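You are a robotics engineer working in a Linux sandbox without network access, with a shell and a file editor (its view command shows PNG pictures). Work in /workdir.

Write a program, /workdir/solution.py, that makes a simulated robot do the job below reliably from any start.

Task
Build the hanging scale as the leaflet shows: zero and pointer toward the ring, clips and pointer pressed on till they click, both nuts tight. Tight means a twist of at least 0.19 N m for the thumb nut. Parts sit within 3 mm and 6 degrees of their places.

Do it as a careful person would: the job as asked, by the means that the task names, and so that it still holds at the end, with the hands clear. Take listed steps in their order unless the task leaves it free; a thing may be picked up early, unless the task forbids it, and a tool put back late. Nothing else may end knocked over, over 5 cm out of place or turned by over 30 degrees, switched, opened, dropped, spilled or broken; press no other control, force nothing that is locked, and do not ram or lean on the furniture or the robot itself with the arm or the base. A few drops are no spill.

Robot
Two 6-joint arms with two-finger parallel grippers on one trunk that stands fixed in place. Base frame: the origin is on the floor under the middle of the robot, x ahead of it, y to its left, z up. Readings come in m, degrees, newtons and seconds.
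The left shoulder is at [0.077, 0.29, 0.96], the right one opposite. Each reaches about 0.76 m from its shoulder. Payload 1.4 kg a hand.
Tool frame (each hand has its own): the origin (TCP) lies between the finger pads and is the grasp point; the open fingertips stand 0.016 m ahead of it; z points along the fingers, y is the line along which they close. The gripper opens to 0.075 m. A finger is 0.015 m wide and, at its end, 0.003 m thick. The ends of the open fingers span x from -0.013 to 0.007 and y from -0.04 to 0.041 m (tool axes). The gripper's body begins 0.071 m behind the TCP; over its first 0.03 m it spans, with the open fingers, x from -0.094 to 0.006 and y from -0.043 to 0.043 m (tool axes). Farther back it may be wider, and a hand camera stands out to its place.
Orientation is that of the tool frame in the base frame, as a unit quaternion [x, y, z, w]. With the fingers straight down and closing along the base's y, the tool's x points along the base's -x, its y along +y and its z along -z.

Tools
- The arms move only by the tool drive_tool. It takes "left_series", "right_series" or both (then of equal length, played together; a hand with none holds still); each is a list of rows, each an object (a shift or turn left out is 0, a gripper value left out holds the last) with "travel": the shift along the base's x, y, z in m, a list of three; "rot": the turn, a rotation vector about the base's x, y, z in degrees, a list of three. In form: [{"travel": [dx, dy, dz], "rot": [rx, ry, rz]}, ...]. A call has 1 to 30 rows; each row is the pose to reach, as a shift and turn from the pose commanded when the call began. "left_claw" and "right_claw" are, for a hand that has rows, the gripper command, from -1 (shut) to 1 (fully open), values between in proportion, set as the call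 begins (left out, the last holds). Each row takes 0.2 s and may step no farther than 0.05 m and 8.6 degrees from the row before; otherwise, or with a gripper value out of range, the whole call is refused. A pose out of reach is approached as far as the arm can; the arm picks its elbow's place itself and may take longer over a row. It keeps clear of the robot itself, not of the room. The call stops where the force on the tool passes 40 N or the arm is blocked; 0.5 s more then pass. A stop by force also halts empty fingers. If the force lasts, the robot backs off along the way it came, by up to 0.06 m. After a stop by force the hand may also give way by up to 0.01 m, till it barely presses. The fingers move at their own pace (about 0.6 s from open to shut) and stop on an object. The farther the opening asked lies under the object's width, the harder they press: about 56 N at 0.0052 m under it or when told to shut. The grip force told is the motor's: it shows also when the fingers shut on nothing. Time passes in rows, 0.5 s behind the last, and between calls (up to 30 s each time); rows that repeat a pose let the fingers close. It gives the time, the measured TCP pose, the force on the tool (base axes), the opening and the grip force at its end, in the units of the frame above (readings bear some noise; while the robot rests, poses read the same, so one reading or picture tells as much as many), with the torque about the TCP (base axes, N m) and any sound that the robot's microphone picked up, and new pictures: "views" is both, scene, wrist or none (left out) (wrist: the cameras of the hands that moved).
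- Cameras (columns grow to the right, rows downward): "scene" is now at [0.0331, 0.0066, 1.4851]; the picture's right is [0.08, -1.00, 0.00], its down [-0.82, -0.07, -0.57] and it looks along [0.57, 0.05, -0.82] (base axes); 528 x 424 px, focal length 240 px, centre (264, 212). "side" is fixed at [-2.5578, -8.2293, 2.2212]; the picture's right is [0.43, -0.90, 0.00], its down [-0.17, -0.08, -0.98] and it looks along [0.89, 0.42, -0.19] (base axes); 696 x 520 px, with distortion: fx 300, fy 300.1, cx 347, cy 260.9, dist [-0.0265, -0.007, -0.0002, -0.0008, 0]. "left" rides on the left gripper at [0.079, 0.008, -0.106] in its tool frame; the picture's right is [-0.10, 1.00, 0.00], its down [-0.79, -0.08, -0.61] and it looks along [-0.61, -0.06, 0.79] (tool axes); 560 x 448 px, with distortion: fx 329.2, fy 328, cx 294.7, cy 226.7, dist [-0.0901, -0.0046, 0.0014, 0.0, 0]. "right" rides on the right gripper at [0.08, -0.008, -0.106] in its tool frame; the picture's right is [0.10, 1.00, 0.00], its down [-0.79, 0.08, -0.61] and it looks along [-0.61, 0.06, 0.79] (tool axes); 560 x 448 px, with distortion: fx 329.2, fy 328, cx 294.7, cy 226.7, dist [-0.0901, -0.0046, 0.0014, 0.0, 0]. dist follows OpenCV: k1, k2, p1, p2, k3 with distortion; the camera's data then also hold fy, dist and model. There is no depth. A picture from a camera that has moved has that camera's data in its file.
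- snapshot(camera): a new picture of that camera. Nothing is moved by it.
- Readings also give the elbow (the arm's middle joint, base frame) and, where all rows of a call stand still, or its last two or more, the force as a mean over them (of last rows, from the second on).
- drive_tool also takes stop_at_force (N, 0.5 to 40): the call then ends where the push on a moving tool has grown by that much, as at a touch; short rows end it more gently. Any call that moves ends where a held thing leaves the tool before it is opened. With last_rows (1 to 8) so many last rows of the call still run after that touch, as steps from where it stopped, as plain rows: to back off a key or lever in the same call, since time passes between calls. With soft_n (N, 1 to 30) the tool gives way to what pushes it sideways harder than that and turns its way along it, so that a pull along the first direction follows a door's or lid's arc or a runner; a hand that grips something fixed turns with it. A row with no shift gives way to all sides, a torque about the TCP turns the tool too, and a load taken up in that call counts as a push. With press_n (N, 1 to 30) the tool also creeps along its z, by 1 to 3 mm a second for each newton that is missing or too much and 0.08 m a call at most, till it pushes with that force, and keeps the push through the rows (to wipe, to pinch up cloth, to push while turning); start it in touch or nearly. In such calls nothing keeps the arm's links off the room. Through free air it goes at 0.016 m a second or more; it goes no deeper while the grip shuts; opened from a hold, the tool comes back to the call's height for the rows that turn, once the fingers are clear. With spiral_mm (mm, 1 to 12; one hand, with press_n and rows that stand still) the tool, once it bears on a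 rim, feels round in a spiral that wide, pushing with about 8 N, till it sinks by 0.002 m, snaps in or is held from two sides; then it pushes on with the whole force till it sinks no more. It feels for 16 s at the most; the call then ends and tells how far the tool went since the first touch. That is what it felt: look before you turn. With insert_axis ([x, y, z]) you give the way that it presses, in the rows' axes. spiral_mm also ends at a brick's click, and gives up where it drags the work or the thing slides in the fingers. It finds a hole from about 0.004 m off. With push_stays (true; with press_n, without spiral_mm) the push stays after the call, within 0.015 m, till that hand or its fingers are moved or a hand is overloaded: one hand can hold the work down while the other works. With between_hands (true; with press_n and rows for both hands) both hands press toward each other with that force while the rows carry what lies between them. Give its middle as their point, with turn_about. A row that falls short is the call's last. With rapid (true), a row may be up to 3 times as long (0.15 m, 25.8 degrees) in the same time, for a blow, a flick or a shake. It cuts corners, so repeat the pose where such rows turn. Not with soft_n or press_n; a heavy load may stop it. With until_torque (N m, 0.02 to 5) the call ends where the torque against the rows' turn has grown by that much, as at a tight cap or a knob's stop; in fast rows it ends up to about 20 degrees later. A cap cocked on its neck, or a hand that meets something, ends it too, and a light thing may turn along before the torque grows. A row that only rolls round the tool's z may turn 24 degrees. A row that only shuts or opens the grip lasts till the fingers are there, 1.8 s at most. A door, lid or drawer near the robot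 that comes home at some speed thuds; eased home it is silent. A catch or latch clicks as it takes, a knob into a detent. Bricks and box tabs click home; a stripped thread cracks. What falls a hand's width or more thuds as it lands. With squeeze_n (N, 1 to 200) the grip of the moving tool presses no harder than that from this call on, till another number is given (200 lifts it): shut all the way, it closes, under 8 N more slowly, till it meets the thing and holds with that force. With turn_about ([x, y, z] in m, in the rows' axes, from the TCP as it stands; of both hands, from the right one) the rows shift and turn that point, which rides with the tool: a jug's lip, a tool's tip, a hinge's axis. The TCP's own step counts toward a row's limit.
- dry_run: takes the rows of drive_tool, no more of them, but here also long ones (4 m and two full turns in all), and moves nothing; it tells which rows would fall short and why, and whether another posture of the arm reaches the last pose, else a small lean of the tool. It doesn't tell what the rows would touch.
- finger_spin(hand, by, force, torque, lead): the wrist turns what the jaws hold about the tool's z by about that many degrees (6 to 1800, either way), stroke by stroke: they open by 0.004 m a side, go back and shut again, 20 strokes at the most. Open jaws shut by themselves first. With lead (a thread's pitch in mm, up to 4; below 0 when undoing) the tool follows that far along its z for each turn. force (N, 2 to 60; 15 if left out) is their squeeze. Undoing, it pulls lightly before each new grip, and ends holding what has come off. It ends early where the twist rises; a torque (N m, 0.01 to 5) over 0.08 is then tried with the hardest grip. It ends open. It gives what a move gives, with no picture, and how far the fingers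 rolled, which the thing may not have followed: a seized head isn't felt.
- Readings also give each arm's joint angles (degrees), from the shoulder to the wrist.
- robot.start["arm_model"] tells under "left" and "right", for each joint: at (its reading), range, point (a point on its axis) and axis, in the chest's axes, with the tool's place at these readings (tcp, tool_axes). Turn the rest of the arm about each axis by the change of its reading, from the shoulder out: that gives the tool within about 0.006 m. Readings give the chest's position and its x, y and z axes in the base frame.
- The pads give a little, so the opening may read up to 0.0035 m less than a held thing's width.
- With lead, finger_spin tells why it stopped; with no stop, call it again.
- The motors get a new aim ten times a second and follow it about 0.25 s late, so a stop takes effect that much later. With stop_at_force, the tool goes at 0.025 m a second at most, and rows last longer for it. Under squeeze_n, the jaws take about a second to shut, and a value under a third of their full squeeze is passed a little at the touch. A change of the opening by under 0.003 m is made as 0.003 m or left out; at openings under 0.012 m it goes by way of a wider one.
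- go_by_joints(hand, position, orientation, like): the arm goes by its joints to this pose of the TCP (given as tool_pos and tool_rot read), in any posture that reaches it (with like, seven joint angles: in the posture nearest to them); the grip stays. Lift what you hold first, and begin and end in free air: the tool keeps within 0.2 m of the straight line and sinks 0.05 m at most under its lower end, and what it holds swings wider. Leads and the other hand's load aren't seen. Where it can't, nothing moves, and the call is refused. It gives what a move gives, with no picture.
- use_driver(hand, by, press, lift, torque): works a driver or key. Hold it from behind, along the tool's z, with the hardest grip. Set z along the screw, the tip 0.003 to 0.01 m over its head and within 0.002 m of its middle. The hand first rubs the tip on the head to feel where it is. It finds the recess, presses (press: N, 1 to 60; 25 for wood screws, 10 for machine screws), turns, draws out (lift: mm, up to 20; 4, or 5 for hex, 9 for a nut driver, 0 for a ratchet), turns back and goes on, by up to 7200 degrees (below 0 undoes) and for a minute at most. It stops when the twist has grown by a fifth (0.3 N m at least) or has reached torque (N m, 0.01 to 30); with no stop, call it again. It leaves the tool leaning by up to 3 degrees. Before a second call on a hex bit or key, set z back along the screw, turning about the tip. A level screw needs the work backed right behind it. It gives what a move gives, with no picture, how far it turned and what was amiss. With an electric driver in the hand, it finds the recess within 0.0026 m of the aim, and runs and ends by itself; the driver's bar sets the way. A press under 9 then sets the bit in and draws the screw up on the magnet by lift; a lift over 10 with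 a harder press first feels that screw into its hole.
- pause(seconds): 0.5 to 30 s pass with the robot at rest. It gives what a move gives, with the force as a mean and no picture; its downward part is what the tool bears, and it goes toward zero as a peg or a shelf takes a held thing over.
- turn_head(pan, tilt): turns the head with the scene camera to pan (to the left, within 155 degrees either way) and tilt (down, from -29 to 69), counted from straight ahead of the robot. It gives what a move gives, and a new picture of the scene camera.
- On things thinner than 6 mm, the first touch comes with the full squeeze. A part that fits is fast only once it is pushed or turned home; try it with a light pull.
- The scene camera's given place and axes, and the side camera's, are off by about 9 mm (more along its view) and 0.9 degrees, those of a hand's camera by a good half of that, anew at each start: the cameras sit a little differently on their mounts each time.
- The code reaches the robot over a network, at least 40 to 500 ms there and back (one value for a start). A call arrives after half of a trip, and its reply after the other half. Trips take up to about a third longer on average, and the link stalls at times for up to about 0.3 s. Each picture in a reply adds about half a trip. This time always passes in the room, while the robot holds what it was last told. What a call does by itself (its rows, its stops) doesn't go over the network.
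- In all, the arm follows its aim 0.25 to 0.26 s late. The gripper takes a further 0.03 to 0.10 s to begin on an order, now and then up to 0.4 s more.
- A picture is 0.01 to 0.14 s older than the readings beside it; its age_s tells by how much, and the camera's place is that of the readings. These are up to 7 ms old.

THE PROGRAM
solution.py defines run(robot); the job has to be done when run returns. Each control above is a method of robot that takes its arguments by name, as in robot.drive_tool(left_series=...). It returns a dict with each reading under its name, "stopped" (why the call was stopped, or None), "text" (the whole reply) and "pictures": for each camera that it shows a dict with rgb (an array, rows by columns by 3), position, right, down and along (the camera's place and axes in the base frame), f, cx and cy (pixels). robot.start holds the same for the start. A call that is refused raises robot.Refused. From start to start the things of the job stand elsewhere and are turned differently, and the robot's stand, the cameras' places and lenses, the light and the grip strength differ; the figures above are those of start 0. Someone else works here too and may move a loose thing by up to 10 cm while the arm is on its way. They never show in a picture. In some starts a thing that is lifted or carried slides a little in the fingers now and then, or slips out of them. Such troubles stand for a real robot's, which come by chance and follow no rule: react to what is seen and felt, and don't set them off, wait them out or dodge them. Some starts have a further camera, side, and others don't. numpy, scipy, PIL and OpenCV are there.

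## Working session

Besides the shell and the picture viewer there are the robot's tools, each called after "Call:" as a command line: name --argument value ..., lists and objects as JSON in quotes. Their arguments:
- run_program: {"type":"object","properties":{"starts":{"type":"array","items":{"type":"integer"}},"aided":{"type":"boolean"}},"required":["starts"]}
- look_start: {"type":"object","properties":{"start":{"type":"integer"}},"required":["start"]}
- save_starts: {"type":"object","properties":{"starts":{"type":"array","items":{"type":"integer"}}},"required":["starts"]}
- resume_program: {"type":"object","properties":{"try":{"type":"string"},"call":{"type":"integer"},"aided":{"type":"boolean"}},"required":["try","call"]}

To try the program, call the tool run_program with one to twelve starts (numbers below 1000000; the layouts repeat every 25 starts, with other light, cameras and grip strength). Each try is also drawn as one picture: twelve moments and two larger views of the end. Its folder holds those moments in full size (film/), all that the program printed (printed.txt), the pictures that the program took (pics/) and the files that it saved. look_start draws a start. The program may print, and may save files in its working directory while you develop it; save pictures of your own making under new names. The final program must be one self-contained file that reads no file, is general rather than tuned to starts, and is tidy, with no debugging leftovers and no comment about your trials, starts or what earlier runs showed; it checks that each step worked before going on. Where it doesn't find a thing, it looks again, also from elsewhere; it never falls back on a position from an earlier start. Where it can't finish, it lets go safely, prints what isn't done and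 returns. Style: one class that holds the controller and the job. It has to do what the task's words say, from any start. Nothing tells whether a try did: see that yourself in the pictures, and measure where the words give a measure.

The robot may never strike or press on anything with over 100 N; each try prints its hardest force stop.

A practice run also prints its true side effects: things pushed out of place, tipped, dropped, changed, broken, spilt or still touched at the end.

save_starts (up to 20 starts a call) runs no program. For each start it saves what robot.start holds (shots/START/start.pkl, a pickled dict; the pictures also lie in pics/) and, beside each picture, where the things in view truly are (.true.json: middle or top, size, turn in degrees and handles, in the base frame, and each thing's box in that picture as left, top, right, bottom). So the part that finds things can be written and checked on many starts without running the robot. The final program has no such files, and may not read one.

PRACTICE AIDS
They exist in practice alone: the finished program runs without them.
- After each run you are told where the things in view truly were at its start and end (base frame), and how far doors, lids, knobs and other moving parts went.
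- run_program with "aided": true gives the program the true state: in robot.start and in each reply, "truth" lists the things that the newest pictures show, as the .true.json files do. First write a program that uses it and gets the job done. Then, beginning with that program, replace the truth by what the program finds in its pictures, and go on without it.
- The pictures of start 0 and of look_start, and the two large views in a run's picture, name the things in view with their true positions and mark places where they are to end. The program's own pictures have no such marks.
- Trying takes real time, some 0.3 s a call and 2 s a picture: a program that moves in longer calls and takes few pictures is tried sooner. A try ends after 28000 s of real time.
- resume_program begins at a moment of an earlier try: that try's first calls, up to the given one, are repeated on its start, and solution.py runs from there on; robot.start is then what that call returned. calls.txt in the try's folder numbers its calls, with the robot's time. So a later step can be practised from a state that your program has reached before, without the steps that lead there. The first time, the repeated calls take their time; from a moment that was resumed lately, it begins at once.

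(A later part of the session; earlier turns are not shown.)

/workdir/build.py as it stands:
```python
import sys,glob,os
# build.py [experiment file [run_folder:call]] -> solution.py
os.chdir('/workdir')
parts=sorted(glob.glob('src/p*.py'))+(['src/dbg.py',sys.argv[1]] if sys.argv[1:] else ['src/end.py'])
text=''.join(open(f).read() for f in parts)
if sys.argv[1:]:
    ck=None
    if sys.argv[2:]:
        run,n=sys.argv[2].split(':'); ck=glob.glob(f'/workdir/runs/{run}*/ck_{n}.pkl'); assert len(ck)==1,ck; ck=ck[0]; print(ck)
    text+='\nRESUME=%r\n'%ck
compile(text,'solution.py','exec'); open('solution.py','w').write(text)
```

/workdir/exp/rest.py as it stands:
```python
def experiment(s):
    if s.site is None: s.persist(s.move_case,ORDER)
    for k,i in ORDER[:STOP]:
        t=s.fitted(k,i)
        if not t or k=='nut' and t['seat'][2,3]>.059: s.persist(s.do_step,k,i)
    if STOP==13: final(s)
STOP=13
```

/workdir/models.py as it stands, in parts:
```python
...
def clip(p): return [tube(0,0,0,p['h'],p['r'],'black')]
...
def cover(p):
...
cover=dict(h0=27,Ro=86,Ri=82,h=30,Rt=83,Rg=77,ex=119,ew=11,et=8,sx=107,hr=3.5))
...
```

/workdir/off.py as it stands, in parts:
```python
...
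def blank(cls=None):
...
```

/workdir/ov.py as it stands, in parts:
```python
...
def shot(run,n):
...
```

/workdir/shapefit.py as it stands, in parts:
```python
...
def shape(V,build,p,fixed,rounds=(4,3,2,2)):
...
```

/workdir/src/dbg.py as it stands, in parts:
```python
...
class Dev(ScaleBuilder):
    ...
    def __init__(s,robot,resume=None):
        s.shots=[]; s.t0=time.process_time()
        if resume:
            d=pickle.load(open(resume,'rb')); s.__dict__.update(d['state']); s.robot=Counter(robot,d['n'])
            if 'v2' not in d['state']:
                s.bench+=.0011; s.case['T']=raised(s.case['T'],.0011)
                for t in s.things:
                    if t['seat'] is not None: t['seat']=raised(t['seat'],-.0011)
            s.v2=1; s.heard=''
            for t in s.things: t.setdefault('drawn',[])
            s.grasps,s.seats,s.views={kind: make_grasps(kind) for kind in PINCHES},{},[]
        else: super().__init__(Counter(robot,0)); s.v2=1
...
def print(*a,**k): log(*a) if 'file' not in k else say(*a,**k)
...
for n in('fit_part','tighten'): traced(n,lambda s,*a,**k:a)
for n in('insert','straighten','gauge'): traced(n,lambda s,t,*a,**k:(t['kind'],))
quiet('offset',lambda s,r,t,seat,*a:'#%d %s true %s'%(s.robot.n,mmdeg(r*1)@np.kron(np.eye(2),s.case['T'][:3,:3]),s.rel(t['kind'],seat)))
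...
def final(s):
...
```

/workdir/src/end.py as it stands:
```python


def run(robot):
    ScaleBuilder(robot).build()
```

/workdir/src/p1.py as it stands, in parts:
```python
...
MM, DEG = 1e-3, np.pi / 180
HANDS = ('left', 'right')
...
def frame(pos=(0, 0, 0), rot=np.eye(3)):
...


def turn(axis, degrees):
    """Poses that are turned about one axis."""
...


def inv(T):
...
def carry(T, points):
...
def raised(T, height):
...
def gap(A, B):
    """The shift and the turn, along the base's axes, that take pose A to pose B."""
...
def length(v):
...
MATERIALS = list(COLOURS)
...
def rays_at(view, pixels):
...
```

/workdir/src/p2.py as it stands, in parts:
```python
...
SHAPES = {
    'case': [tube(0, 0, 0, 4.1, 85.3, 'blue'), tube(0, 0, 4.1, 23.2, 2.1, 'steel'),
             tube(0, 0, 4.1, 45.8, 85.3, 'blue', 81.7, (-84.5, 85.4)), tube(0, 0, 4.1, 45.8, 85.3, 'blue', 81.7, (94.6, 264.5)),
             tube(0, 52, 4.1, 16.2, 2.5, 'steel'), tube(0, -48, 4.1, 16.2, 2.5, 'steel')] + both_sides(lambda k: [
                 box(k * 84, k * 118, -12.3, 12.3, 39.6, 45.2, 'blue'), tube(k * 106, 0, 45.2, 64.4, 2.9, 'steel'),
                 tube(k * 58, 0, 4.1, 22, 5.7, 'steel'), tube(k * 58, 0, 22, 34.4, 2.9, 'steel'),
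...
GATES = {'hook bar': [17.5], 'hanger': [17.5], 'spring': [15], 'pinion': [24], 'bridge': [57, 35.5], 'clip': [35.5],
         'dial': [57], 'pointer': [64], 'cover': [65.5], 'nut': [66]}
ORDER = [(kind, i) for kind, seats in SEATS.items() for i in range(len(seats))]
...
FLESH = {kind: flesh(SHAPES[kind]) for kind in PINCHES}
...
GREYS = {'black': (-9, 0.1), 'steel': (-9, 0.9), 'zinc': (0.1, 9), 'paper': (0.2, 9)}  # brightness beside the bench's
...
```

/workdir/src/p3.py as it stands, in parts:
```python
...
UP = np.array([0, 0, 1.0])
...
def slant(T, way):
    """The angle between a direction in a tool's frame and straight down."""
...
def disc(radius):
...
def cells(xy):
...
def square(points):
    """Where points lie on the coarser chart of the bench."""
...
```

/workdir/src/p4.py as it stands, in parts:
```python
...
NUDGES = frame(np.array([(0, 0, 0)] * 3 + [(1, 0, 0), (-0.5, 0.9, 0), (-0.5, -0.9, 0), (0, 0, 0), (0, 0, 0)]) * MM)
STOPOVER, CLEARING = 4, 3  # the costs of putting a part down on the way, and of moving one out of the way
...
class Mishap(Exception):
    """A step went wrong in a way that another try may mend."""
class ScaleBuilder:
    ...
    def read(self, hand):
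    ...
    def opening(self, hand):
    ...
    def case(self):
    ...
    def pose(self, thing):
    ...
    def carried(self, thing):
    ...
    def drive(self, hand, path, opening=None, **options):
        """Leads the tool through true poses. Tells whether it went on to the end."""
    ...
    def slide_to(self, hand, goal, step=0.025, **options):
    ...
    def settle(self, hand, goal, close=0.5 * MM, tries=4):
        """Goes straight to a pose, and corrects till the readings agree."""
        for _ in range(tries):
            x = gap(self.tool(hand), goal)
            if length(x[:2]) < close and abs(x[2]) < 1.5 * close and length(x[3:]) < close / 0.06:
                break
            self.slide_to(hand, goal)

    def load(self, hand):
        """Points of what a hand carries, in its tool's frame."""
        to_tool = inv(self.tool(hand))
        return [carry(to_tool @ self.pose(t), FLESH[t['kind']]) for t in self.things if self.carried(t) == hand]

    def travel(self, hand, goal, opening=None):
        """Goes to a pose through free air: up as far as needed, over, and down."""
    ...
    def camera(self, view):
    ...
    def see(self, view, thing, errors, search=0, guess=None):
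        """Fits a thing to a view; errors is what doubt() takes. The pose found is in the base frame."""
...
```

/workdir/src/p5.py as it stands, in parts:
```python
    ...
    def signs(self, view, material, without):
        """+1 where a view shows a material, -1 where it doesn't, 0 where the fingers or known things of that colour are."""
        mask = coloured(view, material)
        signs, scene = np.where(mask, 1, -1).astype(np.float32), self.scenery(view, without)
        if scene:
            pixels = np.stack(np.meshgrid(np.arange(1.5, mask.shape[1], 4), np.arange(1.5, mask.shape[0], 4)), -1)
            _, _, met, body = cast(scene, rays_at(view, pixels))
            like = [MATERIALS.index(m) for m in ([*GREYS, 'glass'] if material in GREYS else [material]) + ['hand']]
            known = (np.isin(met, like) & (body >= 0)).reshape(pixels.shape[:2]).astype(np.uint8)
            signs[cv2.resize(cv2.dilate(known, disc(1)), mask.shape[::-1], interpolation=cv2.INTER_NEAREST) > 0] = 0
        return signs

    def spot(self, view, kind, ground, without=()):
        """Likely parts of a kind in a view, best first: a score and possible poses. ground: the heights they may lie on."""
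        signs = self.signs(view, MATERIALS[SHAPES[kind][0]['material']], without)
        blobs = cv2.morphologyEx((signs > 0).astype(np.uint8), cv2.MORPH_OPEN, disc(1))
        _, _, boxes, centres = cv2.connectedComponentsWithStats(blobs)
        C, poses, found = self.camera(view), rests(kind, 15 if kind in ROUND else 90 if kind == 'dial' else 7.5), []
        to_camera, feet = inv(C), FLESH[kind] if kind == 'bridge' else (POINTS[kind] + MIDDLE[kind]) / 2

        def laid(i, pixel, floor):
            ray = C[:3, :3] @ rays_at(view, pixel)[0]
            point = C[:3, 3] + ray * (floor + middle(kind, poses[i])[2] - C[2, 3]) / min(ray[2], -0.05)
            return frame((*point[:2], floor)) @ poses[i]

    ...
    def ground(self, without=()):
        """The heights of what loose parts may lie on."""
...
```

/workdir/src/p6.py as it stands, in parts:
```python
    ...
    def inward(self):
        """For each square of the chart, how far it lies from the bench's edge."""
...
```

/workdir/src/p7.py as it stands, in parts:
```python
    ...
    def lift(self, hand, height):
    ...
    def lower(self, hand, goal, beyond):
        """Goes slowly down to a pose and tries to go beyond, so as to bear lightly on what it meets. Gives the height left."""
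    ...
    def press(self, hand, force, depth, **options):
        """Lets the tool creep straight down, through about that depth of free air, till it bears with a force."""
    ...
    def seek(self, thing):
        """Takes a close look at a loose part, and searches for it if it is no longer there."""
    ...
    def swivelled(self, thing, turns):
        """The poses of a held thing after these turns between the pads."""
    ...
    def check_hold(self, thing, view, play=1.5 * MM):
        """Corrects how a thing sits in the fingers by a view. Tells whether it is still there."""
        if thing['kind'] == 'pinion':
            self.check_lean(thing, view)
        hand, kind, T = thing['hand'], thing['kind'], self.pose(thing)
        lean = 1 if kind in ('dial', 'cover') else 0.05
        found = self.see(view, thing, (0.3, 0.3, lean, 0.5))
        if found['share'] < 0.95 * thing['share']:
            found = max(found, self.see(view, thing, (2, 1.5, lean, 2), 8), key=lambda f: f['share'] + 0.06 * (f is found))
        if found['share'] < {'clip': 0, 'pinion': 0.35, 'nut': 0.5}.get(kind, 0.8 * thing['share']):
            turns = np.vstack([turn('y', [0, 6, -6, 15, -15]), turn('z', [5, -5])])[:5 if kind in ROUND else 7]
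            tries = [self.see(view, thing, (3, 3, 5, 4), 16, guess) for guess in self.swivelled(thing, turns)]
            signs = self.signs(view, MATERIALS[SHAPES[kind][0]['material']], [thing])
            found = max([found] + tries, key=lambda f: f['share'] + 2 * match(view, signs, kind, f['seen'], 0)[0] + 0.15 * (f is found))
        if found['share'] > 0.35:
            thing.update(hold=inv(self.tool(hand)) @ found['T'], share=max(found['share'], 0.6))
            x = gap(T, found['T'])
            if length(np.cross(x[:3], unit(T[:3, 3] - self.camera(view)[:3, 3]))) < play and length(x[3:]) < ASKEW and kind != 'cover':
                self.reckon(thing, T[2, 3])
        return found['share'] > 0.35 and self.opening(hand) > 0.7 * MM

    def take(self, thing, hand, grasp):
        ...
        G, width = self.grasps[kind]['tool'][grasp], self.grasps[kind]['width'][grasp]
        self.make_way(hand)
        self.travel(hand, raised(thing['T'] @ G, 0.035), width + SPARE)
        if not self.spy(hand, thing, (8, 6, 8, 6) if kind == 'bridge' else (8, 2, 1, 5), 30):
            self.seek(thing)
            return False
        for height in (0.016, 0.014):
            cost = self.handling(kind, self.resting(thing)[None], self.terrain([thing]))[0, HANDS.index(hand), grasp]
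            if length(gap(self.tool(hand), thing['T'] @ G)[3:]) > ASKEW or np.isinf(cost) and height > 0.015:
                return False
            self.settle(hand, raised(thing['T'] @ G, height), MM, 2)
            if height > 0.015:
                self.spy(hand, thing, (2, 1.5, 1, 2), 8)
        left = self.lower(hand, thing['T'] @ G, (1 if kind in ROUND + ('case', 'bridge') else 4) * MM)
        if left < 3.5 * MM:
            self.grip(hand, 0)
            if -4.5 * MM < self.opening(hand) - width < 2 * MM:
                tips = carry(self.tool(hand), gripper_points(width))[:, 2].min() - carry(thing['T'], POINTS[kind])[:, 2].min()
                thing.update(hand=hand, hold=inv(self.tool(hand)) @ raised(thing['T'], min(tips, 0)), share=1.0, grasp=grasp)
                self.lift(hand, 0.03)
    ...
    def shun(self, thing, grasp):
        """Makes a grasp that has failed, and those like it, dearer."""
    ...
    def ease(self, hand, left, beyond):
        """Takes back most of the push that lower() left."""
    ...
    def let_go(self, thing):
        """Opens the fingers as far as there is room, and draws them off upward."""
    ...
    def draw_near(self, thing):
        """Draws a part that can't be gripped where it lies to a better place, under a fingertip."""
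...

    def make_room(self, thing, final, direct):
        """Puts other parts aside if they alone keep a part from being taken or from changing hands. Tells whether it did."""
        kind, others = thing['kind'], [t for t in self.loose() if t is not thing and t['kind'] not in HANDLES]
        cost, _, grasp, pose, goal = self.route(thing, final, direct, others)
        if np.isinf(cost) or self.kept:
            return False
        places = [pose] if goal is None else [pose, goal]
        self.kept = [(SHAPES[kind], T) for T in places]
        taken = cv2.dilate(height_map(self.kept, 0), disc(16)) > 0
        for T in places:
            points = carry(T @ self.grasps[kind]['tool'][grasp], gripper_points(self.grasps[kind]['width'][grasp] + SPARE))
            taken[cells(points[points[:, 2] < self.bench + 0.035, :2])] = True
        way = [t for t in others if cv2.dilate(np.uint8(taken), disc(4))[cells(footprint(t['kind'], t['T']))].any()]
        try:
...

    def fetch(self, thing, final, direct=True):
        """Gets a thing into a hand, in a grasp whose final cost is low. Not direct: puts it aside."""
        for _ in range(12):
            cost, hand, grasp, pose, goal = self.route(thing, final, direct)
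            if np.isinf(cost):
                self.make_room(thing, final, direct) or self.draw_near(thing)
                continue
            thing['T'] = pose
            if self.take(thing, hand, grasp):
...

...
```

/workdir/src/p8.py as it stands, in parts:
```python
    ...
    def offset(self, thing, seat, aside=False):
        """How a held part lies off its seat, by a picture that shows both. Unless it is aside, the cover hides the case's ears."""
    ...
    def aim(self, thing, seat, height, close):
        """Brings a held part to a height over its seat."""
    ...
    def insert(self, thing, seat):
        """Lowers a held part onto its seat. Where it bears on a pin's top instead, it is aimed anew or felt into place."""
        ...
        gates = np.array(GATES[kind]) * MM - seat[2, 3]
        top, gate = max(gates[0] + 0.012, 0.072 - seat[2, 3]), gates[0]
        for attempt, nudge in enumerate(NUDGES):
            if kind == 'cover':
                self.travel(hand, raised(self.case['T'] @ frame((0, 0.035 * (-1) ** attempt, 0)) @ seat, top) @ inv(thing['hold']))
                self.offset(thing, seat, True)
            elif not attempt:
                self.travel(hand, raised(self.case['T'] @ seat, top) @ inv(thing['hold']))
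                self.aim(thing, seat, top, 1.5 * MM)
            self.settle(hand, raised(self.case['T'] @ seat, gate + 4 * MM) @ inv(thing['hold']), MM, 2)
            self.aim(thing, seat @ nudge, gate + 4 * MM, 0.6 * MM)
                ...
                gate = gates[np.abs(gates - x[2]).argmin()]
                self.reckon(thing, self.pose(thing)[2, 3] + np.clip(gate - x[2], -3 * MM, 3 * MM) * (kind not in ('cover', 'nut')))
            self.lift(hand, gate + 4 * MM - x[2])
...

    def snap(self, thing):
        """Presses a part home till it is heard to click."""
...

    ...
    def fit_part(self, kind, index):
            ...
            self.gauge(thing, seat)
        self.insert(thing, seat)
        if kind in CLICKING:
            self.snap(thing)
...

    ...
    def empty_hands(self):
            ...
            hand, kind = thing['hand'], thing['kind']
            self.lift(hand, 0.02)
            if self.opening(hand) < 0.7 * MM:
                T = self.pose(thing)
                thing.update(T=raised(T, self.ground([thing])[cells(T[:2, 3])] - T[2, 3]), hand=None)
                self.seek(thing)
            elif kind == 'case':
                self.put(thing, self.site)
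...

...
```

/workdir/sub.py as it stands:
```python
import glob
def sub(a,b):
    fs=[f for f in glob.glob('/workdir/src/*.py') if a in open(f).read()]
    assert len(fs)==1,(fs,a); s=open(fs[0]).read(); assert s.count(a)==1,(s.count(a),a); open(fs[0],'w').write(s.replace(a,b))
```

```bash
cd /workdir && cat hold.py; cat ov.py | head -40; sed -n 225,335p src/p1.py
```

```text
# hold.py kind.. : check_hold on stored shots with made-up slides
import sys
exec(open('/workdir/ov.py').read().split("if __name__")[0])
RUNS=os.environ.get('RUNS','025_start0 028_start0 030_start0 035_start0 037_start102 037_start104 037_start106').split()
SL=[(0,0,0),(3,0,0),(-3,0,0),(0,4,0),(0,0,8),(0,0,-8),(2,4,14)]
for kind in sys.argv[1:]:
    res=[]
    for run in RUNS:
        S=pickle.load(open(glob.glob(f'/workdir/runs/{run}*')[0]+'/shots.pkl','rb')); held=[m for m in S if any(k==kind and h==m['hand'] for k,T,h,se in m['poses'] if h)]
        first=[i for i,m in enumerate(held) if m['tag']=='take' and i+1<len(held) and held[i+1]['tag']!='take']
        for i in first[:2]:
            v=shot(run,held[i+1]['n']); s=blank(); h=v['hand']; tool=v['camera']@inv(v['mount']); s.mount={h:v['mount']}; s.tool=lambda h:tool; s.root={h:np.zeros(3) for h in HANDS}; s.camera=lambda v:v['camera']; s.opening=lambda h:v['opening']; s.bench=.74
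            s.things=[dict(kind=k,T=P,hand=hh,seat=None,hold=inv(tool)@P) for k,P,hh,se in v['poses']]; t=[t for t in s.things if t['hand']][0]; H0=t['hold']; sh=max(.6,max(f[2] for f in held[i]['fits'] if f[0]==kind)); row=[]
            for x,z,a in SL:
                piv=frame(TIP-4*MM*UP); t['hold']=inv(frame((x*MM,0,z*MM))@piv@turn('y',a)@inv(piv))@H0; t['share']=sh
                ok=s.check_hold(t,v); e=mmdeg(gap(tool@H0,tool@t['hold'])); 
                if kind in ROUND: e[3:]=np.degrees(np.cross((tool@H0)[:3,2],(tool@t['hold'])[:3,2]))
                row.append((length(e[:2]),abs(e[2]),length(e[3:])) if ok else (-1,-1,-1))
            print(kind,run[:3]+run[-1],v['n'],'%.2f'%sh,' | '.join('%.0f %.0f %.0f'%r for r in row),flush=True)
# ov.py RUN cols size n[:kind[:half]] ...  -> v/a.png : pictures of a run with the fitted (yellow) and other (magenta..) outlines
import sys
exec(open('/workdir/off.py').read())
def shot(run,n):
    d=glob.glob(f'/workdir/runs/{run}*')[0]; S=pickle.load(open(d+'/shots.pkl','rb')); m=[x for x in S if x['n']==n][0]
    fs=sorted(glob.glob(d+'/pics/*.png')); fs=[f for f in fs if not os.path.basename(f).startswith('000')]
    fs.sort(key=lambda f:int(os.path.basename(f).split('_')[0])); cand=[f for f in fs if int(os.path.basename(f).split('_')[0])==n]
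    fs=[f for f in fs]; f=fs[len(fs)-len(S)+[x['n'] for x in S].index(n)] if len(fs)>=len(S) else fs[[x['n'] for x in S].index(n)]
    j=json.load(open(f[:-4]+'.json')); j['rgb']=cv2.imread(f)[...,::-1]; v=make_view(j); v.update(m); v['fingers']=finger_solids(m['hand'],m['opening']); return v
if __name__=='__main__':
    run,cols,size=sys.argv[1],int(sys.argv[2]),int(sys.argv[3]); ims=[]
    for a in sys.argv[4:]:
        a=a.split(':'); v=shot(run,int(a[0])); s=blank(); s.mount={v['hand']:v['mount']}
        best={}
        for k,T,sh in v['fits']:
            if sh>=best.get(k,(0,0))[1]-1e-9: best[k]=(T,sh)
        items=[(k,T) for k,(T,sh) in best.items()]
        if len(a)>1 and a[1]: items=[i for i in items if i[0]==a[1]]+[i for i in items if i[0]!=a[1]] if a[1]!='-' else []
        if 'case' in best and items:
            C=[T for k,T,h,se in v['poses'] if k=='case'][0]; items+=[(k,best['case'][0]@inv(C)@T) for k,T,h,se in v['poses'] if se]
        if len(a)>2: im=draw(s,v,items,size=size,centre=(float(a[3]),float(a[4])) if len(a)>3 else project(v,carry(inv(v['mount']),TIP)),half=int(a[2]),gamma=1.6)
        else: im=draw(s,v,items,size=size,centre=(280,224),half=280,gamma=1.6)
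        cv2.putText(im,a[0],(4,14),0,.5,(0,255,255)); ims.append(im)
    sheet(ims,cols)


def make_view(picture):
    K = np.array([[picture['f'], 0, picture['cx']], [0, picture.get('fy', picture['f']), picture['cy']], [0, 0, 1.]])
    axes = Rot.from_matrix(np.array([picture['right'], picture['down'], picture['along']]).T).as_matrix()
    return dict(K=K, dist=np.array(picture.get('dist', np.zeros(5)), float), rgb=np.ascontiguousarray(picture['rgb']),
                read=frame(picture['position'], axes))


def per_picture(work):
    """Keeps what is worked out from a view's picture, for the latest picture only."""
    kept = [None, None]

    def result(view):
        if kept[0] is not view['rgb']:
            kept[:] = view['rgb'], work(view)
        return kept[1]
    return result


@per_picture
def tones(view):
    gain = np.float32(100.0 / max(np.percentile(view['rgb'].max(2), 70), 20))
    return np.log(cv2.GaussianBlur(np.float32(view['rgb']), (0, 0), 0.7) * gain + 25) @ HUE_FIRST


@per_picture
def slopes(view):
    soft = cv2.GaussianBlur(tones(view), (0, 0), 1.0)
    return [cv2.copyMakeBorder(cv2.Sobel(soft, cv2.CV_32F, *d, scale=0.125), *[64] * 4, cv2.BORDER_CONSTANT) for d in ((1, 0), (0, 1))]


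def project(view, p):
    """Pixels of points in the camera's frame."""
    k1, k2, p1, p2, k3 = view['dist']
    z = np.maximum(p[..., 2], 1e-3)
    x, y = p[..., 0] / z, p[..., 1] / z
    r = np.minimum(x * x + y * y, 2.0)
    g = 1 + r * (k1 + r * (k2 + r * k3))
    K = view['K']
    return np.stack([K[0, 0] * (x * g + 2 * p1 * x * y + p2 * (r + 2 * x * x)) + K[0, 2],
                     K[1, 1] * (y * g + p1 * (r + 2 * y * y) + 2 * p2 * x * y) + K[1, 2]], -1)


def rays_at(view, pixels):
    pixels, stop = np.array(pixels, float).reshape(-1, 1, 2), (cv2.TERM_CRITERIA_COUNT, 12, 0)
    xy = cv2.undistortPointsIter(pixels, view['K'], view['dist'], None, None, stop)[:, 0]
    return unit(np.c_[xy, np.ones(len(xy))])


def inside(view, p, border=4):
    uv, size = project(view, p), np.array(view['rgb'].shape[1::-1])
    return (p[..., 2] > 0.02) & (uv > border).all(-1) & (uv < size - 1 - border).all(-1)


def sample(image, pixels):
    grid = pixels.astype(np.float32)
    return cv2.remap(image, grid[..., 0], grid[..., 1], cv2.INTER_LINEAR, borderMode=cv2.BORDER_REPLICATE)


def edges(view, solids, T, others, spacing=3.0):
    """The edges of a body that should show in a view, with the change of colour to be expected across each."""
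    P, W = outline(solids, inv(T)[:3, 3], spacing * length(T[:3, 3]) / view['K'][0, 0])
    scene = [(solids, T)] + [([s for s in body if MATERIALS[s['material']] != 'glass'], pose) for body, pose in others]
    p = carry(T, P)
    keep = np.flatnonzero(inside(view, p))
    keep = keep[cast(scene, unit(p[keep]))[0] > length(p[keep]) - 0.5 * MM]
    if len(keep) < 10:
        return None
    uv = project(view, p[keep])
    across = unit(project(view, carry(T, P[keep] + 1e-4 * W[keep])) - uv)[:, ::-1] * (1, -1)
    _, normal, material, body = cast(scene, rays_at(view, np.vstack([uv - 1.2 * across, uv + 1.2 * across])))
    shade = np.where(body < 0, 1.0, 0.62 + 0.38 * np.maximum(normal @ view['read'][2, :3], -0.3))
    tone = (np.log(ALBEDO[material] * shade[:, None] * 0.8 + 25) @ HUE_FIRST).reshape(2, -1, 3)
    size = length(tone[1] - tone[0])
    own, change = body.reshape(2, -1) == 0, unit(tone[1] - tone[0])
    fold = np.equal(*material.reshape(2, -1))
    good = (size > 0.15) & own.any(0) & ~(fold & (material[:len(fold)] == MATERIALS.index('black')))
    if good.sum() < 10:
        return None
    e = dict(P=P[keep], W=W[keep], change=change, size=size, across=across, fold=fold,
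             growth=np.c_[1.0 * own[0] - own[1], np.tanh(change.sum(1) * 2)])
    return {name: values[good] for name, values in e.items()}


def find_edges(view, e, T, reach):
    """Where each expected edge lies in the picture: its normal, its offset along that (px), and its strength."""
    uv = project(view, carry(T, e['P']))
    across = unit(project(view, carry(T, e['P'] + 1e-4 * e['W'])) - uv)[:, ::-1] * (1, -1)
    s = np.arange(-reach - 1, reach + 1.01, 0.5)
    line, along = uv[:, None] + s[None, :, None] * across[:, None], across[:, None, ::-1] * (1, -1)
    profile = np.einsum('nsc,nc->ns', sum(sample(tones(view), line + k * along) for k in (-1, 0, 1)) / 3, e['change'])
    slope, s = profile[:, 2:] - profile[:, :-2], s[1:-1]
    slope = np.where(e['fold'][:, None], np.maximum(slope, -0.7 * slope), slope)
    mid = slope[:, 1:-1]
    peak = (mid >= slope[:, :-2]) & (mid > slope[:, 2:]) & (mid > 0.012)
    merit = peak * np.minimum(mid, 0.25 * e['size'][:, None]) * np.exp(-0.5 * (s[1:-1] / (0.7 * reach)) ** 2)
    i, n = merit.argmax(1) + 1, np.arange(len(uv))
    a, b, c = slope[n, i - 1], slope[n, i], slope[n, i + 1]
    offset = s[i] + 0.25 * np.clip((a - c) / np.minimum(a - 2 * b + c, -1e-9), -1, 1)
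    return across, offset, np.where(merit.max(1) > 0, b, 0)


def pose_rates(view, P, T, across):
    """How far each edge point moves along its normal (px) for a shift and a turn of the body in its own axes."""
    p = carry(T, P)
    uv = project(view, p)
    g = np.stack([((project(view, p + 1e-5 * T[:3, k]) - uv) * across).sum(1) / 1e-5 for k in range(3)], 1)
    return np.hstack([g, np.cross(P, g)])
```

```bash
cd /workdir && cat > cov.py <<'E'
import sys
exec(open('/workdir/ov.py').read().split("if __name__")[0])
def tilt(T): return np.degrees(np.arccos(np.clip(T[2,2],-1,1)))
for run in sys.argv[1:]:
    S=pickle.load(open(glob.glob(f'/workdir/runs/{run}*')[0]+'/shots.pkl','rb')); held=[m for m in S if any(k=='cover' and h==m['hand'] for k,T,h,se in m['poses'] if h)]
    for m in held[:9]:
        v=shot(run,m['n']); s=blank(); h=v['hand']; tool=v['camera']@inv(v['mount']); s.mount={h:v['mount']}; s.tool=lambda h:tool; s.root={h:np.zeros(3) for h in HANDS}; s.camera=lambda v:v['camera']; s.opening=lambda h:v['opening']; s.bench=.74
        s.things=[dict(kind=k,T=P,hand=hh,seat=None,hold=inv(tool)@P) for k,P,hh,se in v['poses']]; t=[t for t in s.things if t['hand']][0]
        tr=[x for x in m['truth'] if 'cover' in x['name']][0]; row=[]
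        for a in (0,3,-3):
            f=s.see(v,t,(1.5,1.5,3,1.5),0,s.swivelled(t,turn('y',a))); T=f['T']; far=np.sign((inv(T)@tool)[0,3])*-1
            row.append('%.2f %d pitch %.1f roll %.1f'%(f['share'],f['count'],np.degrees(far*T[2,0]),np.degrees(T[2,1])))
        print(run[-3:],m['n'],m['tag'],'tool %.0f'%slant(tool,UP),'true %.0f'%tr['tilt'],'|',' | '.join(row))
E
python cov.py 030_start0 039_start101 039_start105 2>&1 | cut -c1-170; python ov.py 039_start101 2 560 766:cover 773:cover
```

```text
rt0 733 insert tool 16 true 1 | 0.15 63 pitch 1.9 roll 0.2 | 0.15 117 pitch 3.7 roll 0.7 | 0.84 390 pitch -0.9 roll 0.3
rt0 736 insert tool 16 true 0 | 0.81 391 pitch -0.4 roll 0.5 | 0.15 121 pitch 3.6 roll -0.2 | 0.78 381 pitch -0.5 roll 0.4
rt0 739 insert tool 17 true 0 | 0.13 55 pitch 0.1 roll -0.2 | 0.14 117 pitch 3.8 roll -0.2 | 0.78 380 pitch -0.4 roll 0.4
rt0 743 insert tool 16 true 0 | 0.09 37 pitch -0.7 roll 1.0 | 0.15 119 pitch 3.6 roll -0.6 | 0.76 373 pitch -0.6 roll 0.3
rt0 747 insert tool 16 true 0 | 0.10 41 pitch -0.5 roll 1.1 | 0.15 117 pitch 3.8 roll -0.5 | 0.76 375 pitch -0.6 roll 0.2
rt0 751 insert tool 16 true 0 | 0.11 48 pitch -0.8 roll 0.7 | 0.15 117 pitch 3.5 roll -0.6 | 0.78 383 pitch -0.5 roll -0.0
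rt0 756 insert tool 16 true 0 | 0.15 67 pitch -0.3 roll -0.9 | 0.14 116 pitch 3.5 roll -0.5 | 0.77 375 pitch -0.6 roll 0.1
rt0 758 insert tool 16 true 1 | 0.77 356 pitch -0.3 roll -0.0 | 0.29 128 pitch 2.0 roll -2.3 | 0.77 359 pitch -1.0 roll 1.6
rt0 761 insert tool 16 true 0 | 0.72 353 pitch -0.6 roll 0.4 | 0.67 322 pitch 0.0 roll -0.4 | 0.27 125 pitch -3.3 roll -3.1
101 764 take tool 2 true 2 | 0.66 114 pitch -0.3 roll -0.7 | 0.23 52 pitch -4.0 roll -0.4 | 0.57 109 pitch 0.8 roll -1.5
101 766 insert tool 2 true 3 | 0.68 122 pitch -0.9 roll -0.2 | 0.62 110 pitch -2.7 roll 0.7 | 0.42 80 pitch 2.8 roll -0.5
101 769 insert tool 1 true 3 | 0.67 121 pitch -1.0 roll -1.0 | 0.74 136 pitch -2.1 roll 0.1 | 0.33 69 pitch 3.8 roll -1.2
101 773 insert tool 0 true 3 | 0.45 82 pitch 0.2 roll -2.1 | 0.43 81 pitch -3.2 roll -1.9 | 0.41 81 pitch 2.9 roll -4.3
101 777 insert tool 4 true 4 | 0.46 75 pitch 0.3 roll -0.6 | 0.68 106 pitch -3.0 roll -0.7 | 0.25 48 pitch 2.1 roll -0.8
101 781 insert tool 8 true 3 | 0.45 66 pitch 0.4 roll 0.0 | 0.47 75 pitch -2.8 roll 1.6 | 0.32 49 pitch 3.8 roll -2.0
101 785 insert tool 11 true 3 | 0.43 65 pitch 0.8 roll 0.3 | 0.53 87 pitch -2.9 roll 0.8 | 0.32 47 pitch 3.2 roll -0.8
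101 790 insert tool 11 true 3 | 0.42 70 pitch -0.2 roll 1.5 | 0.59 103 pitch -4.1 roll 0.3 | 0.25 36 pitch 3.7 roll 0.1
101 794 insert tool 15 true 7 | 0.18 29 pitch 0.1 roll 0.3 | 0.22 35 pitch -2.8 roll -0.9 | 0.22 37 pitch 3.5 roll 0.2
105 1082 take tool 37 true 1 | 0.73 373 pitch -1.3 roll -0.0 | 0.27 141 pitch -4.6 roll -0.2 | 0.31 180 pitch 2.1 roll -0.5
105 1085 insert tool 38 true 1 | 0.71 361 pitch 0.2 roll 0.6 | 0.27 132 pitch -2.2 roll 1.7 | 0.36 182 pitch 2.7 roll -0.8
105 1088 insert tool 39 true 0 | 0.73 365 pitch 1.1 roll 0.3 | 0.33 154 pitch -1.6 roll 0.4 | 0.25 129 pitch 4.9 roll 0.3
105 1092 insert tool 39 true 1 | 0.73 370 pitch 1.1 roll 0.2 | 0.24 123 pitch -2.2 roll 0.9 | 0.40 214 pitch 2.9 roll 0.1
105 1096 insert tool 39 true 1 | 0.73 373 pitch 1.2 roll 0.1 | 0.26 131 pitch -2.1 roll 0.6 | 0.30 150 pitch 3.7 roll 0.5
105 1100 insert tool 38 true 0 | 0.71 362 pitch 0.3 roll 0.5 | 0.30 140 pitch -2.5 roll 0.5 | 0.20 102 pitch 3.5 roll 0.6
105 1104 insert tool 38 true 0 | 0.71 363 pitch 0.4 roll 0.6 | 0.30 145 pitch -4.0 roll 1.0 | 0.55 284 pitch 1.2 roll 0.8
105 1109 insert tool 40 true 1 | 0.71 364 pitch 1.7 roll 0.0 | 0.31 157 pitch -0.6 roll 1.6 | 0.32 162 pitch 4.9 roll 0.4
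105 1111 insert tool 37 true 2 | 0.70 353 pitch -1.1 roll 0.8 | 0.32 156 pitch -3.0 roll 2.4 | 0.32 162 pitch 1.5 roll -0.4
```

View /workdir/v/a.png

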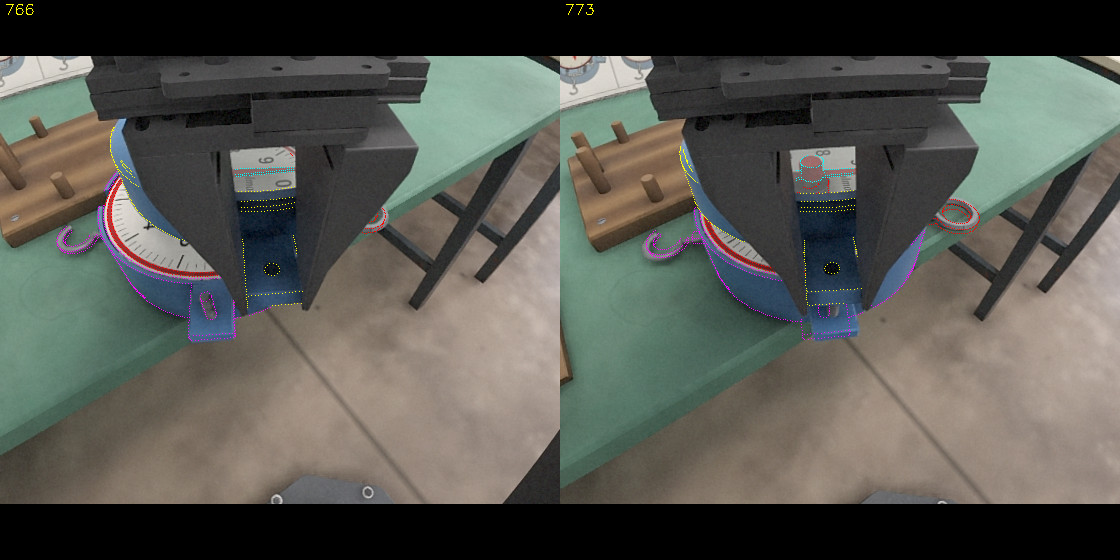

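```bash
cd /workdir && python ov.py 030_start0 1 480 736:cover && cp v/a.png v/b.png && python ov.py 039_start105 1 480 1088:cover && python -c "
import cv2,numpy as np
cv2.imwrite('v/a.png',np.hstack([cv2.imread('v/b.png'),cv2.imread('v/a.png')])[40:440])"
```

```text
(no output)
```

View /workdir/v/a.png

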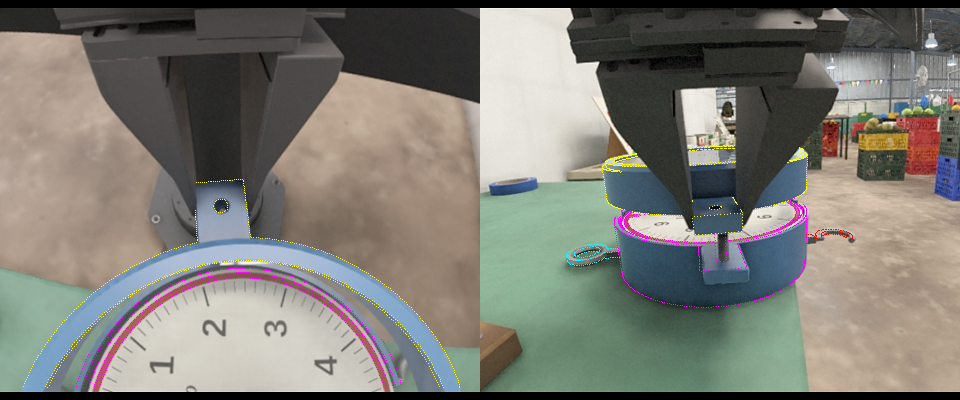

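```bash
cd /workdir && cp -r src src_039 && cat > ed.tmp.py <<'E'
from sub import sub
# check_hold
sub('''        if found['share'] < {'clip': 0, 'pinion': 0.35, 'nut': 0.5}.get(kind, 0.8 * thing['share']):
''','''        if kind == 'cover':
            tries = [self.see(view, thing, (1, 1, 1.5, 1), 0, guess) for guess in self.swivelled(thing, turn('y', [2, -2, 4, -4]))]
            found = max([found] + tries, key=lambda f: f['share'] + 0.04 * (f is found))
        if found['share'] < {'clip': 0, 'pinion': 0.35, 'nut': 0.35, 'pointer': 0.35}.get(kind, 0.5):
''')
sub("+ 0.15 * (f is found))","+ 0.25 * (f is found))")
# settle
sub('''                break
            self.slide_to(hand, goal)
''','''                break
            if not self.slide_to(hand, goal):
                raise Mishap('the hand met something, or lost its load')
''')
sub('''        """Points of what a hand carries, in its tool's frame."""
        to_tool = inv(self.tool(hand))
        return [carry(to_tool @ self.pose(t), FLESH[t['kind']]) for t in self.things if self.carried(t) == hand]
''','''        """Points of what a hand carries, in its tool's frame; lowered by as much as they may droop."""
        tool = self.tool(hand)
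        loads = [carry(self.pose(t), FLESH[t['kind']]) for t in self.things if self.carried(t) == hand]
        return [carry(inv(tool), p - np.outer(0.1 * length(p[:, :2] - tool[:2, 3]), UP)) for p in loads]
''')
sub('''            self.lift(hand, 0.02)
            if self.opening(hand) < 0.7 * MM:
                T = self.pose(thing)
                thing.update(T=raised(T, self.ground([thing])[cells(T[:2, 3])] - T[2, 3]), hand=None)
                self.seek(thing)
''','''            stuck = not self.slide_to(hand, raised(self.tool(hand), 0.03), 0.004, stop_at_force=25)
            if stuck or self.opening(hand) < 0.7 * MM:
                self.let_go(thing)
                thing['T'] = raised(thing['T'], self.ground([thing])[cells(thing['T'][:2, 3])] - thing['T'][2, 3])
                self.seek(thing)
''')
# off-bench pixels
sub('''        signs = self.signs(view, MATERIALS[SHAPES[kind][0]['material']], without)
        blobs = cv2.morphologyEx((signs > 0).astype(np.uint8), cv2.MORPH_OPEN, disc(1))
''','''        material = MATERIALS[SHAPES[kind][0]['material']]
        signs, depth = self.signs(view, material, without), self.inland(view) if material in (*GREYS, 'wood') else 1
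        signs *= depth > 0
        blobs = cv2.morphologyEx(np.uint8((signs > 0) & (depth > 0.012)), cv2.MORPH_OPEN, disc(1))
''')
sub('''    def spot(self, view, kind, ground, without=()):
''','''    def inland(self, view):
        """For each pixel, how far from the bench's edge it looks; 0 beyond that, where the floor may pass for a dull part."""
        C, pixels = self.camera(view), sparse_pixels(view)
        rays = rays_at(view, pixels) @ C[:3, :3].T
        points = C[:3, 3] + rays * (self.bench - C[2, 3]) / np.minimum(rays[:, 2:], -0.01)
        return cv2.resize(self.inward()[square(points)].reshape(pixels.shape[:2]), view['rgb'].shape[1::-1])

    def spot(self, view, kind, ground, without=()):
''')
sub("pixels = np.stack(np.meshgrid(np.arange(1.5, mask.shape[1], 4), np.arange(1.5, mask.shape[0], 4)), -1)","pixels = sparse_pixels(view)")
sub('''def inside(view, p, border=4):''','''def sparse_pixels(view):
    return np.stack(np.meshgrid(*[np.arange(1.5, n, 4) for n in view['rgb'].shape[1::-1]]), -1)


def inside(view, p, border=4):''')
# make_room
sub('''    def make_room(self, thing, final, direct):
        """Puts other parts aside if they alone keep a part from being taken or from changing hands. Tells whether it did."""''',
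'''    def make_room(self, thing, final, direct, dear):
        """Puts other parts aside if they alone make it so dear to take a part or to pass it on. Tells whether it did."""''')
sub("if np.isinf(cost) or self.kept:","if cost >= dear - 2 * CLEARING or self.kept:")
sub('''            if np.isinf(cost):
                self.make_room(thing, final, direct) or self.draw_near(thing)
                continue
''','''            if cost > final.min() + 3 * STOPOVER and self.make_room(thing, final, direct, cost):
                continue
            if np.isinf(cost):
                self.draw_near(thing)
                continue
''')
sub('''or np.isinf(cost) and height > 0.015:
                return False
''','''or np.isinf(cost) and height > 0.015:
                self.shun(thing, grasp)
                return False
''')
sub("for _ in range(12):\n            cost, hand","for _ in range(16):\n            cost, hand")
# cover
sub('''            if kind == 'cover':
                self.travel(hand, raised(self.case['T'] @ frame((0, 0.035 * (-1) ** attempt, 0)) @ seat, top) @ inv(thing['hold']))
                self.offset(thing, seat, True)
            elif not attempt:
                self.travel(hand, raised(self.case['T'] @ seat, top) @ inv(thing['hold']))
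                self.aim(thing, seat, top, 1.5 * MM)
''','')
sub('''        top, gate = max(gates[0] + 0.012, 0.072 - seat[2, 3]), gates[0]
''','''        top, gate = max(gates[0] + 0.012, 0.072 - seat[2, 3]), gates[0]
        self.travel(hand, raised(self.case['T'] @ seat, top) @ inv(thing['hold']))
        self.aim(thing, seat, top, 1.5 * MM)
''')
sub("(kind not in ('cover', 'nut'))","(kind != 'nut')")
sub('''    def snap(self, thing):''','''    def cap(self, cover, seat):
        """Sets the cover on: first the ear that is held, with the other one high; then that one is swept over its stud."""
        hand, side = cover['hand'], np.sign(inv(cover['hold'])[0, 3])
        ears = frame(np.outer((side, -side), (0.106, 0, 0)))

        def hinged(height, pitch, yaw=0):
            held = raised(self.case['T'] @ seat, height) @ ears[0] @ nudge @ turn('z', yaw) @ turn('y', side * pitch) @ ears[1]
            return held @ inv(cover['hold'])

        def misses(aside=False):
            self.offset(cover, seat, aside)
            return gap(self.case['T'] @ seat @ ears, self.pose(cover) @ ears)[:, :3]

        for attempt, nudge in enumerate(NUDGES[2:]):
            self.travel(hand, frame(self.case['T'][:3, 1] * 0.035 * (-1) ** attempt) @ hinged(0.034, 4))
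            misses(True)
            for height in (0.032, 0.025, 0.024):
                self.settle(hand, hinged(height, 4), 0.6 * MM, 3)
                if height > 0.024:
                    misses()
            self.press(hand, 4, 0.012)
            near = misses()[0]
            if near[2] < 0.012 and length(near[:2]) < 4 * MM:
                nudge = frame(ears[0, :3, :3] @ (self.case['T'] @ seat)[:3, :3].T @ (near * (1, 1, 0)))
                self.settle(hand, hinged(0.007, 4), MM, 2)
                u = np.linspace(0, 1, 48)
                self.drive(hand, [hinged(0.007, pitch, yaw) for pitch, yaw in zip(4 - 4.5 * u, 2 * np.sin(6 * np.pi * u))])
                self.ease(hand, self.lower(hand, hinged(0, -0.5), 2 * MM), 2 * MM)
                near, far = misses()
                if near[2] < 5 * MM and far[2] < 9 * MM and length(far[:2]) < 8 * MM:
                    return
            self.lift(hand, 0.032 - near[2])
        raise Mishap('the cover does not go on')

    def snap(self, thing):''')
sub("nudge = frame(ears[0, :3, :3] @ (self.case['T'] @ seat)[:3, :3].T @ (near * (1, 1, 0)))","nudge = frame(near * (1, 1, 0) @ (self.case['T'] @ seat)[:3, :3])")
sub("        self.insert(thing, seat)\n","        (self.cap if kind == 'cover' else self.insert)(thing, seat)\n")
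sub(", 'cover': [65.5], 'nut'",", 'nut'")
sub("for n in('insert','straighten','gauge')","for n in('insert','straighten','gauge','cap')")
sub("s.v2=1; s.heard=''","s.v2=1; s.heard=''; s.kept=[]")
E
python ed.tmp.py && grep -n "^def gap" -A4 src/p1.py && grep -n "^def frame" -A6 src/p1.py && python build.py exp/rest.py 039_start101:742
```

```text
48:def gap(A, B):
49-    """The shift and the turn, along the base's axes, that take pose A to pose B."""
50-    return untwist(frame(B[..., :3, 3] - A[..., :3, 3], B[..., :3, :3] @ np.swapaxes(A[..., :3, :3], -1, -2)))
51-
52-
15:def frame(pos=(0, 0, 0), rot=np.eye(3)):
16-    pos, rot = np.asarray(pos, float), np.asarray(rot, float)
17-    T = np.zeros(np.broadcast_shapes(pos.shape[:-1], rot.shape[:-2]) + (4, 4))
18-    T[..., :3, :3], T[..., :3, 3], T[..., 3, 3] = rot, pos, 1
19-    return T
20-
21-
/workdir/runs/039_start101/ck_742.pkl
```

```bash
cd /workdir && cat > ed.tmp.py <<'E'
import re
t=open('build.py').read()
t=t.replace("""        run,n=sys.argv[2].split(':'); ck=glob.glob(f'/workdir/runs/{run}*/ck_{n}.pkl'); assert len(ck)==1,ck; ck=ck[0]; print(ck)
""","""        ck=[]
        for a in sys.argv[2:]:
            run,n=a.split(':'); c=glob.glob(f'/workdir/runs/{run}*/ck_{n}.pkl'); assert len(c)==1,c; ck+=c
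""")
open('build.py','w').write(t)
from sub import sub
sub("d=pickle.load(open(resume,'rb')); ","d=min((pickle.load(open(r,'rb')) for r in resume),key=lambda d:sum(length(np.subtract(d['state']['now'][h+'_tool_pos'],robot.start[h+'_tool_pos'])) for h in HANDS)); ")
E
python ed.tmp.py; python build.py exp/rest.py 039_start101:742 039_start105:1058 039_start104:828
```

```text
(no output)
```

Call:
resume_program --try "runs/039_start101" --call 742 --aided true

```text
start 101: the program ran to its end; ended at 1931 s after 206 calls; force stops 0; side effects: none; picture: runs/040_start101/film.png
truly, at the start (base frame, m): ring hanger middle [0.38, -0.341, 0.748], turned 132.0 degrees; hook bar middle [0.61, -0.223, 0.748], turned 91.0 degrees; coil spring middle [0.504, -0.358, 0.746], turned 180.0 degrees; coil spring middle [0.409, -0.163, 0.746], turned -175.0 degrees; brass pinion middle [0.47, 0.145, 0.778], turned -90.0 degrees; bearing bridge middle [0.47, 0.292, 0.76], turned -90.0 degrees; scale dial middle [0.635, -0.494, 0.745], turned -101.0 degrees; glazed cover middle [0.685, 0.278, 0.755], turned 88.0 degrees; scale pointer middle [0.703, -0.332, 0.746], turned -81.0 degrees; push clip middle [0.473, 0.478, 0.746], turned 177.0 degrees; thumb nut middle [0.429, 0.288, 0.761], turned -94.0 degrees; push clip middle [0.447, 0.033, 0.746], turned 124.0 degrees; thumb nut middle [0.371, 0.15, 0.753], turned 180.0 degrees; scale case middle [0.575, -0.05, 0.791], turned -90.0 degrees
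truly, at the end (base frame, m): ring hanger middle [0.356, -0.161, 0.752], turned 150.0 degrees; hook bar middle [0.432, -0.029, 0.752], turned 150.0 degrees; scale dial middle [0.403, -0.08, 0.787], turned 151.0 degrees; glazed cover middle [0.499, 0.068, 0.786], turned 28.0 degrees; scale pointer middle [0.391, -0.1, 0.803], turned 149.0 degrees; thumb nut middle [0.429, 0.288, 0.761], turned -94.0 degrees; thumb nut middle [0.371, 0.15, 0.753], turned 180.0 degrees; scale case middle [0.402, -0.081, 0.773], turned 150.0 degrees; leaflet middle [0.91, -0.136, 0.873], turned -104.0 degrees
ERR RuntimeError('no cover found')
67 views, clock 1931 calls 948 cpu 28 MB 231
```

```bash
cd /workdir && awk '/> cap/{p=1} p' runs/040_start101/log.txt | grep -vE "^  see" | head -44 | cut -c1-150
```

```text
> cap cover [call 804]
  STOP 806 drive_tool stopped in row 5 (left hand): the held thing left the tool; the commanded pose is now the measured one
  note 806 stopped in row 5 (left hand): the held thing left the tool; the commanded pose is now the measured one
Trying again: the arm met something on its way, or lost its load.
> empty_hands [call 807]
  call 808 drive_tool {'stop_at_force': 25} l [349.   -8.7 933.4] F [-2.2  4.7 -2.8] w 0.0 39.4 
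  grip w 13.0
> seek cover [call 810]
Traceback (most recent call last):
  File "solution.py", line 2113, in _persist
    try: ScaleBuilder.persist(s,step,*a)
         ~~~~~~~~~~~~~~~~~~~~^^^^^^^^^^^
  File "solution.py", line 1979, in persist
    self.empty_hands()
    ~~~~~~~~~~~~~~~~^^
  File "solution.py", line 2083, in f
    r=getattr(ScaleBuilder,name)(s,*a,**k)
  File "solution.py", line 1965, in empty_hands
    self.seek(thing)
    ~~~~~~~~~^^^^^^^
  File "solution.py", line 2083, in f
    r=getattr(ScaleBuilder,name)(s,*a,**k)
  File "solution.py", line 1493, in seek
    self.find(kind)
    ~~~~~~~~~^^^^^^
  File "solution.py", line 1182, in find
    raise RuntimeError(f'no {kind} found')
RuntimeError: no cover found

Traceback (most recent call last):
  File "solution.py", line 2077, in run
    try: experiment(s)
         ~~~~~~~~~~^^^
  File "solution.py", line 2130, in experiment
    if not t or k=='nut' and t['seat'][2,3]>.059: s.persist(s.do_step,k,i)
                                                  ~~~~~~~~~^^^^^^^^^^^^^^^
  File "solution.py", line 2113, in _persist
    try: ScaleBuilder.persist(s,step,*a)
         ~~~~~~~~~~~~~~~~~~~~^^^^^^^^^^^
  File "solution.py", line 1979, in persist
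    self.empty_hands()
    ~~~~~~~~~~~~~~~~^^
  File "solution.py", line 2083, in f
    r=getattr(ScaleBuilder,name)(s,*a,**k)
```

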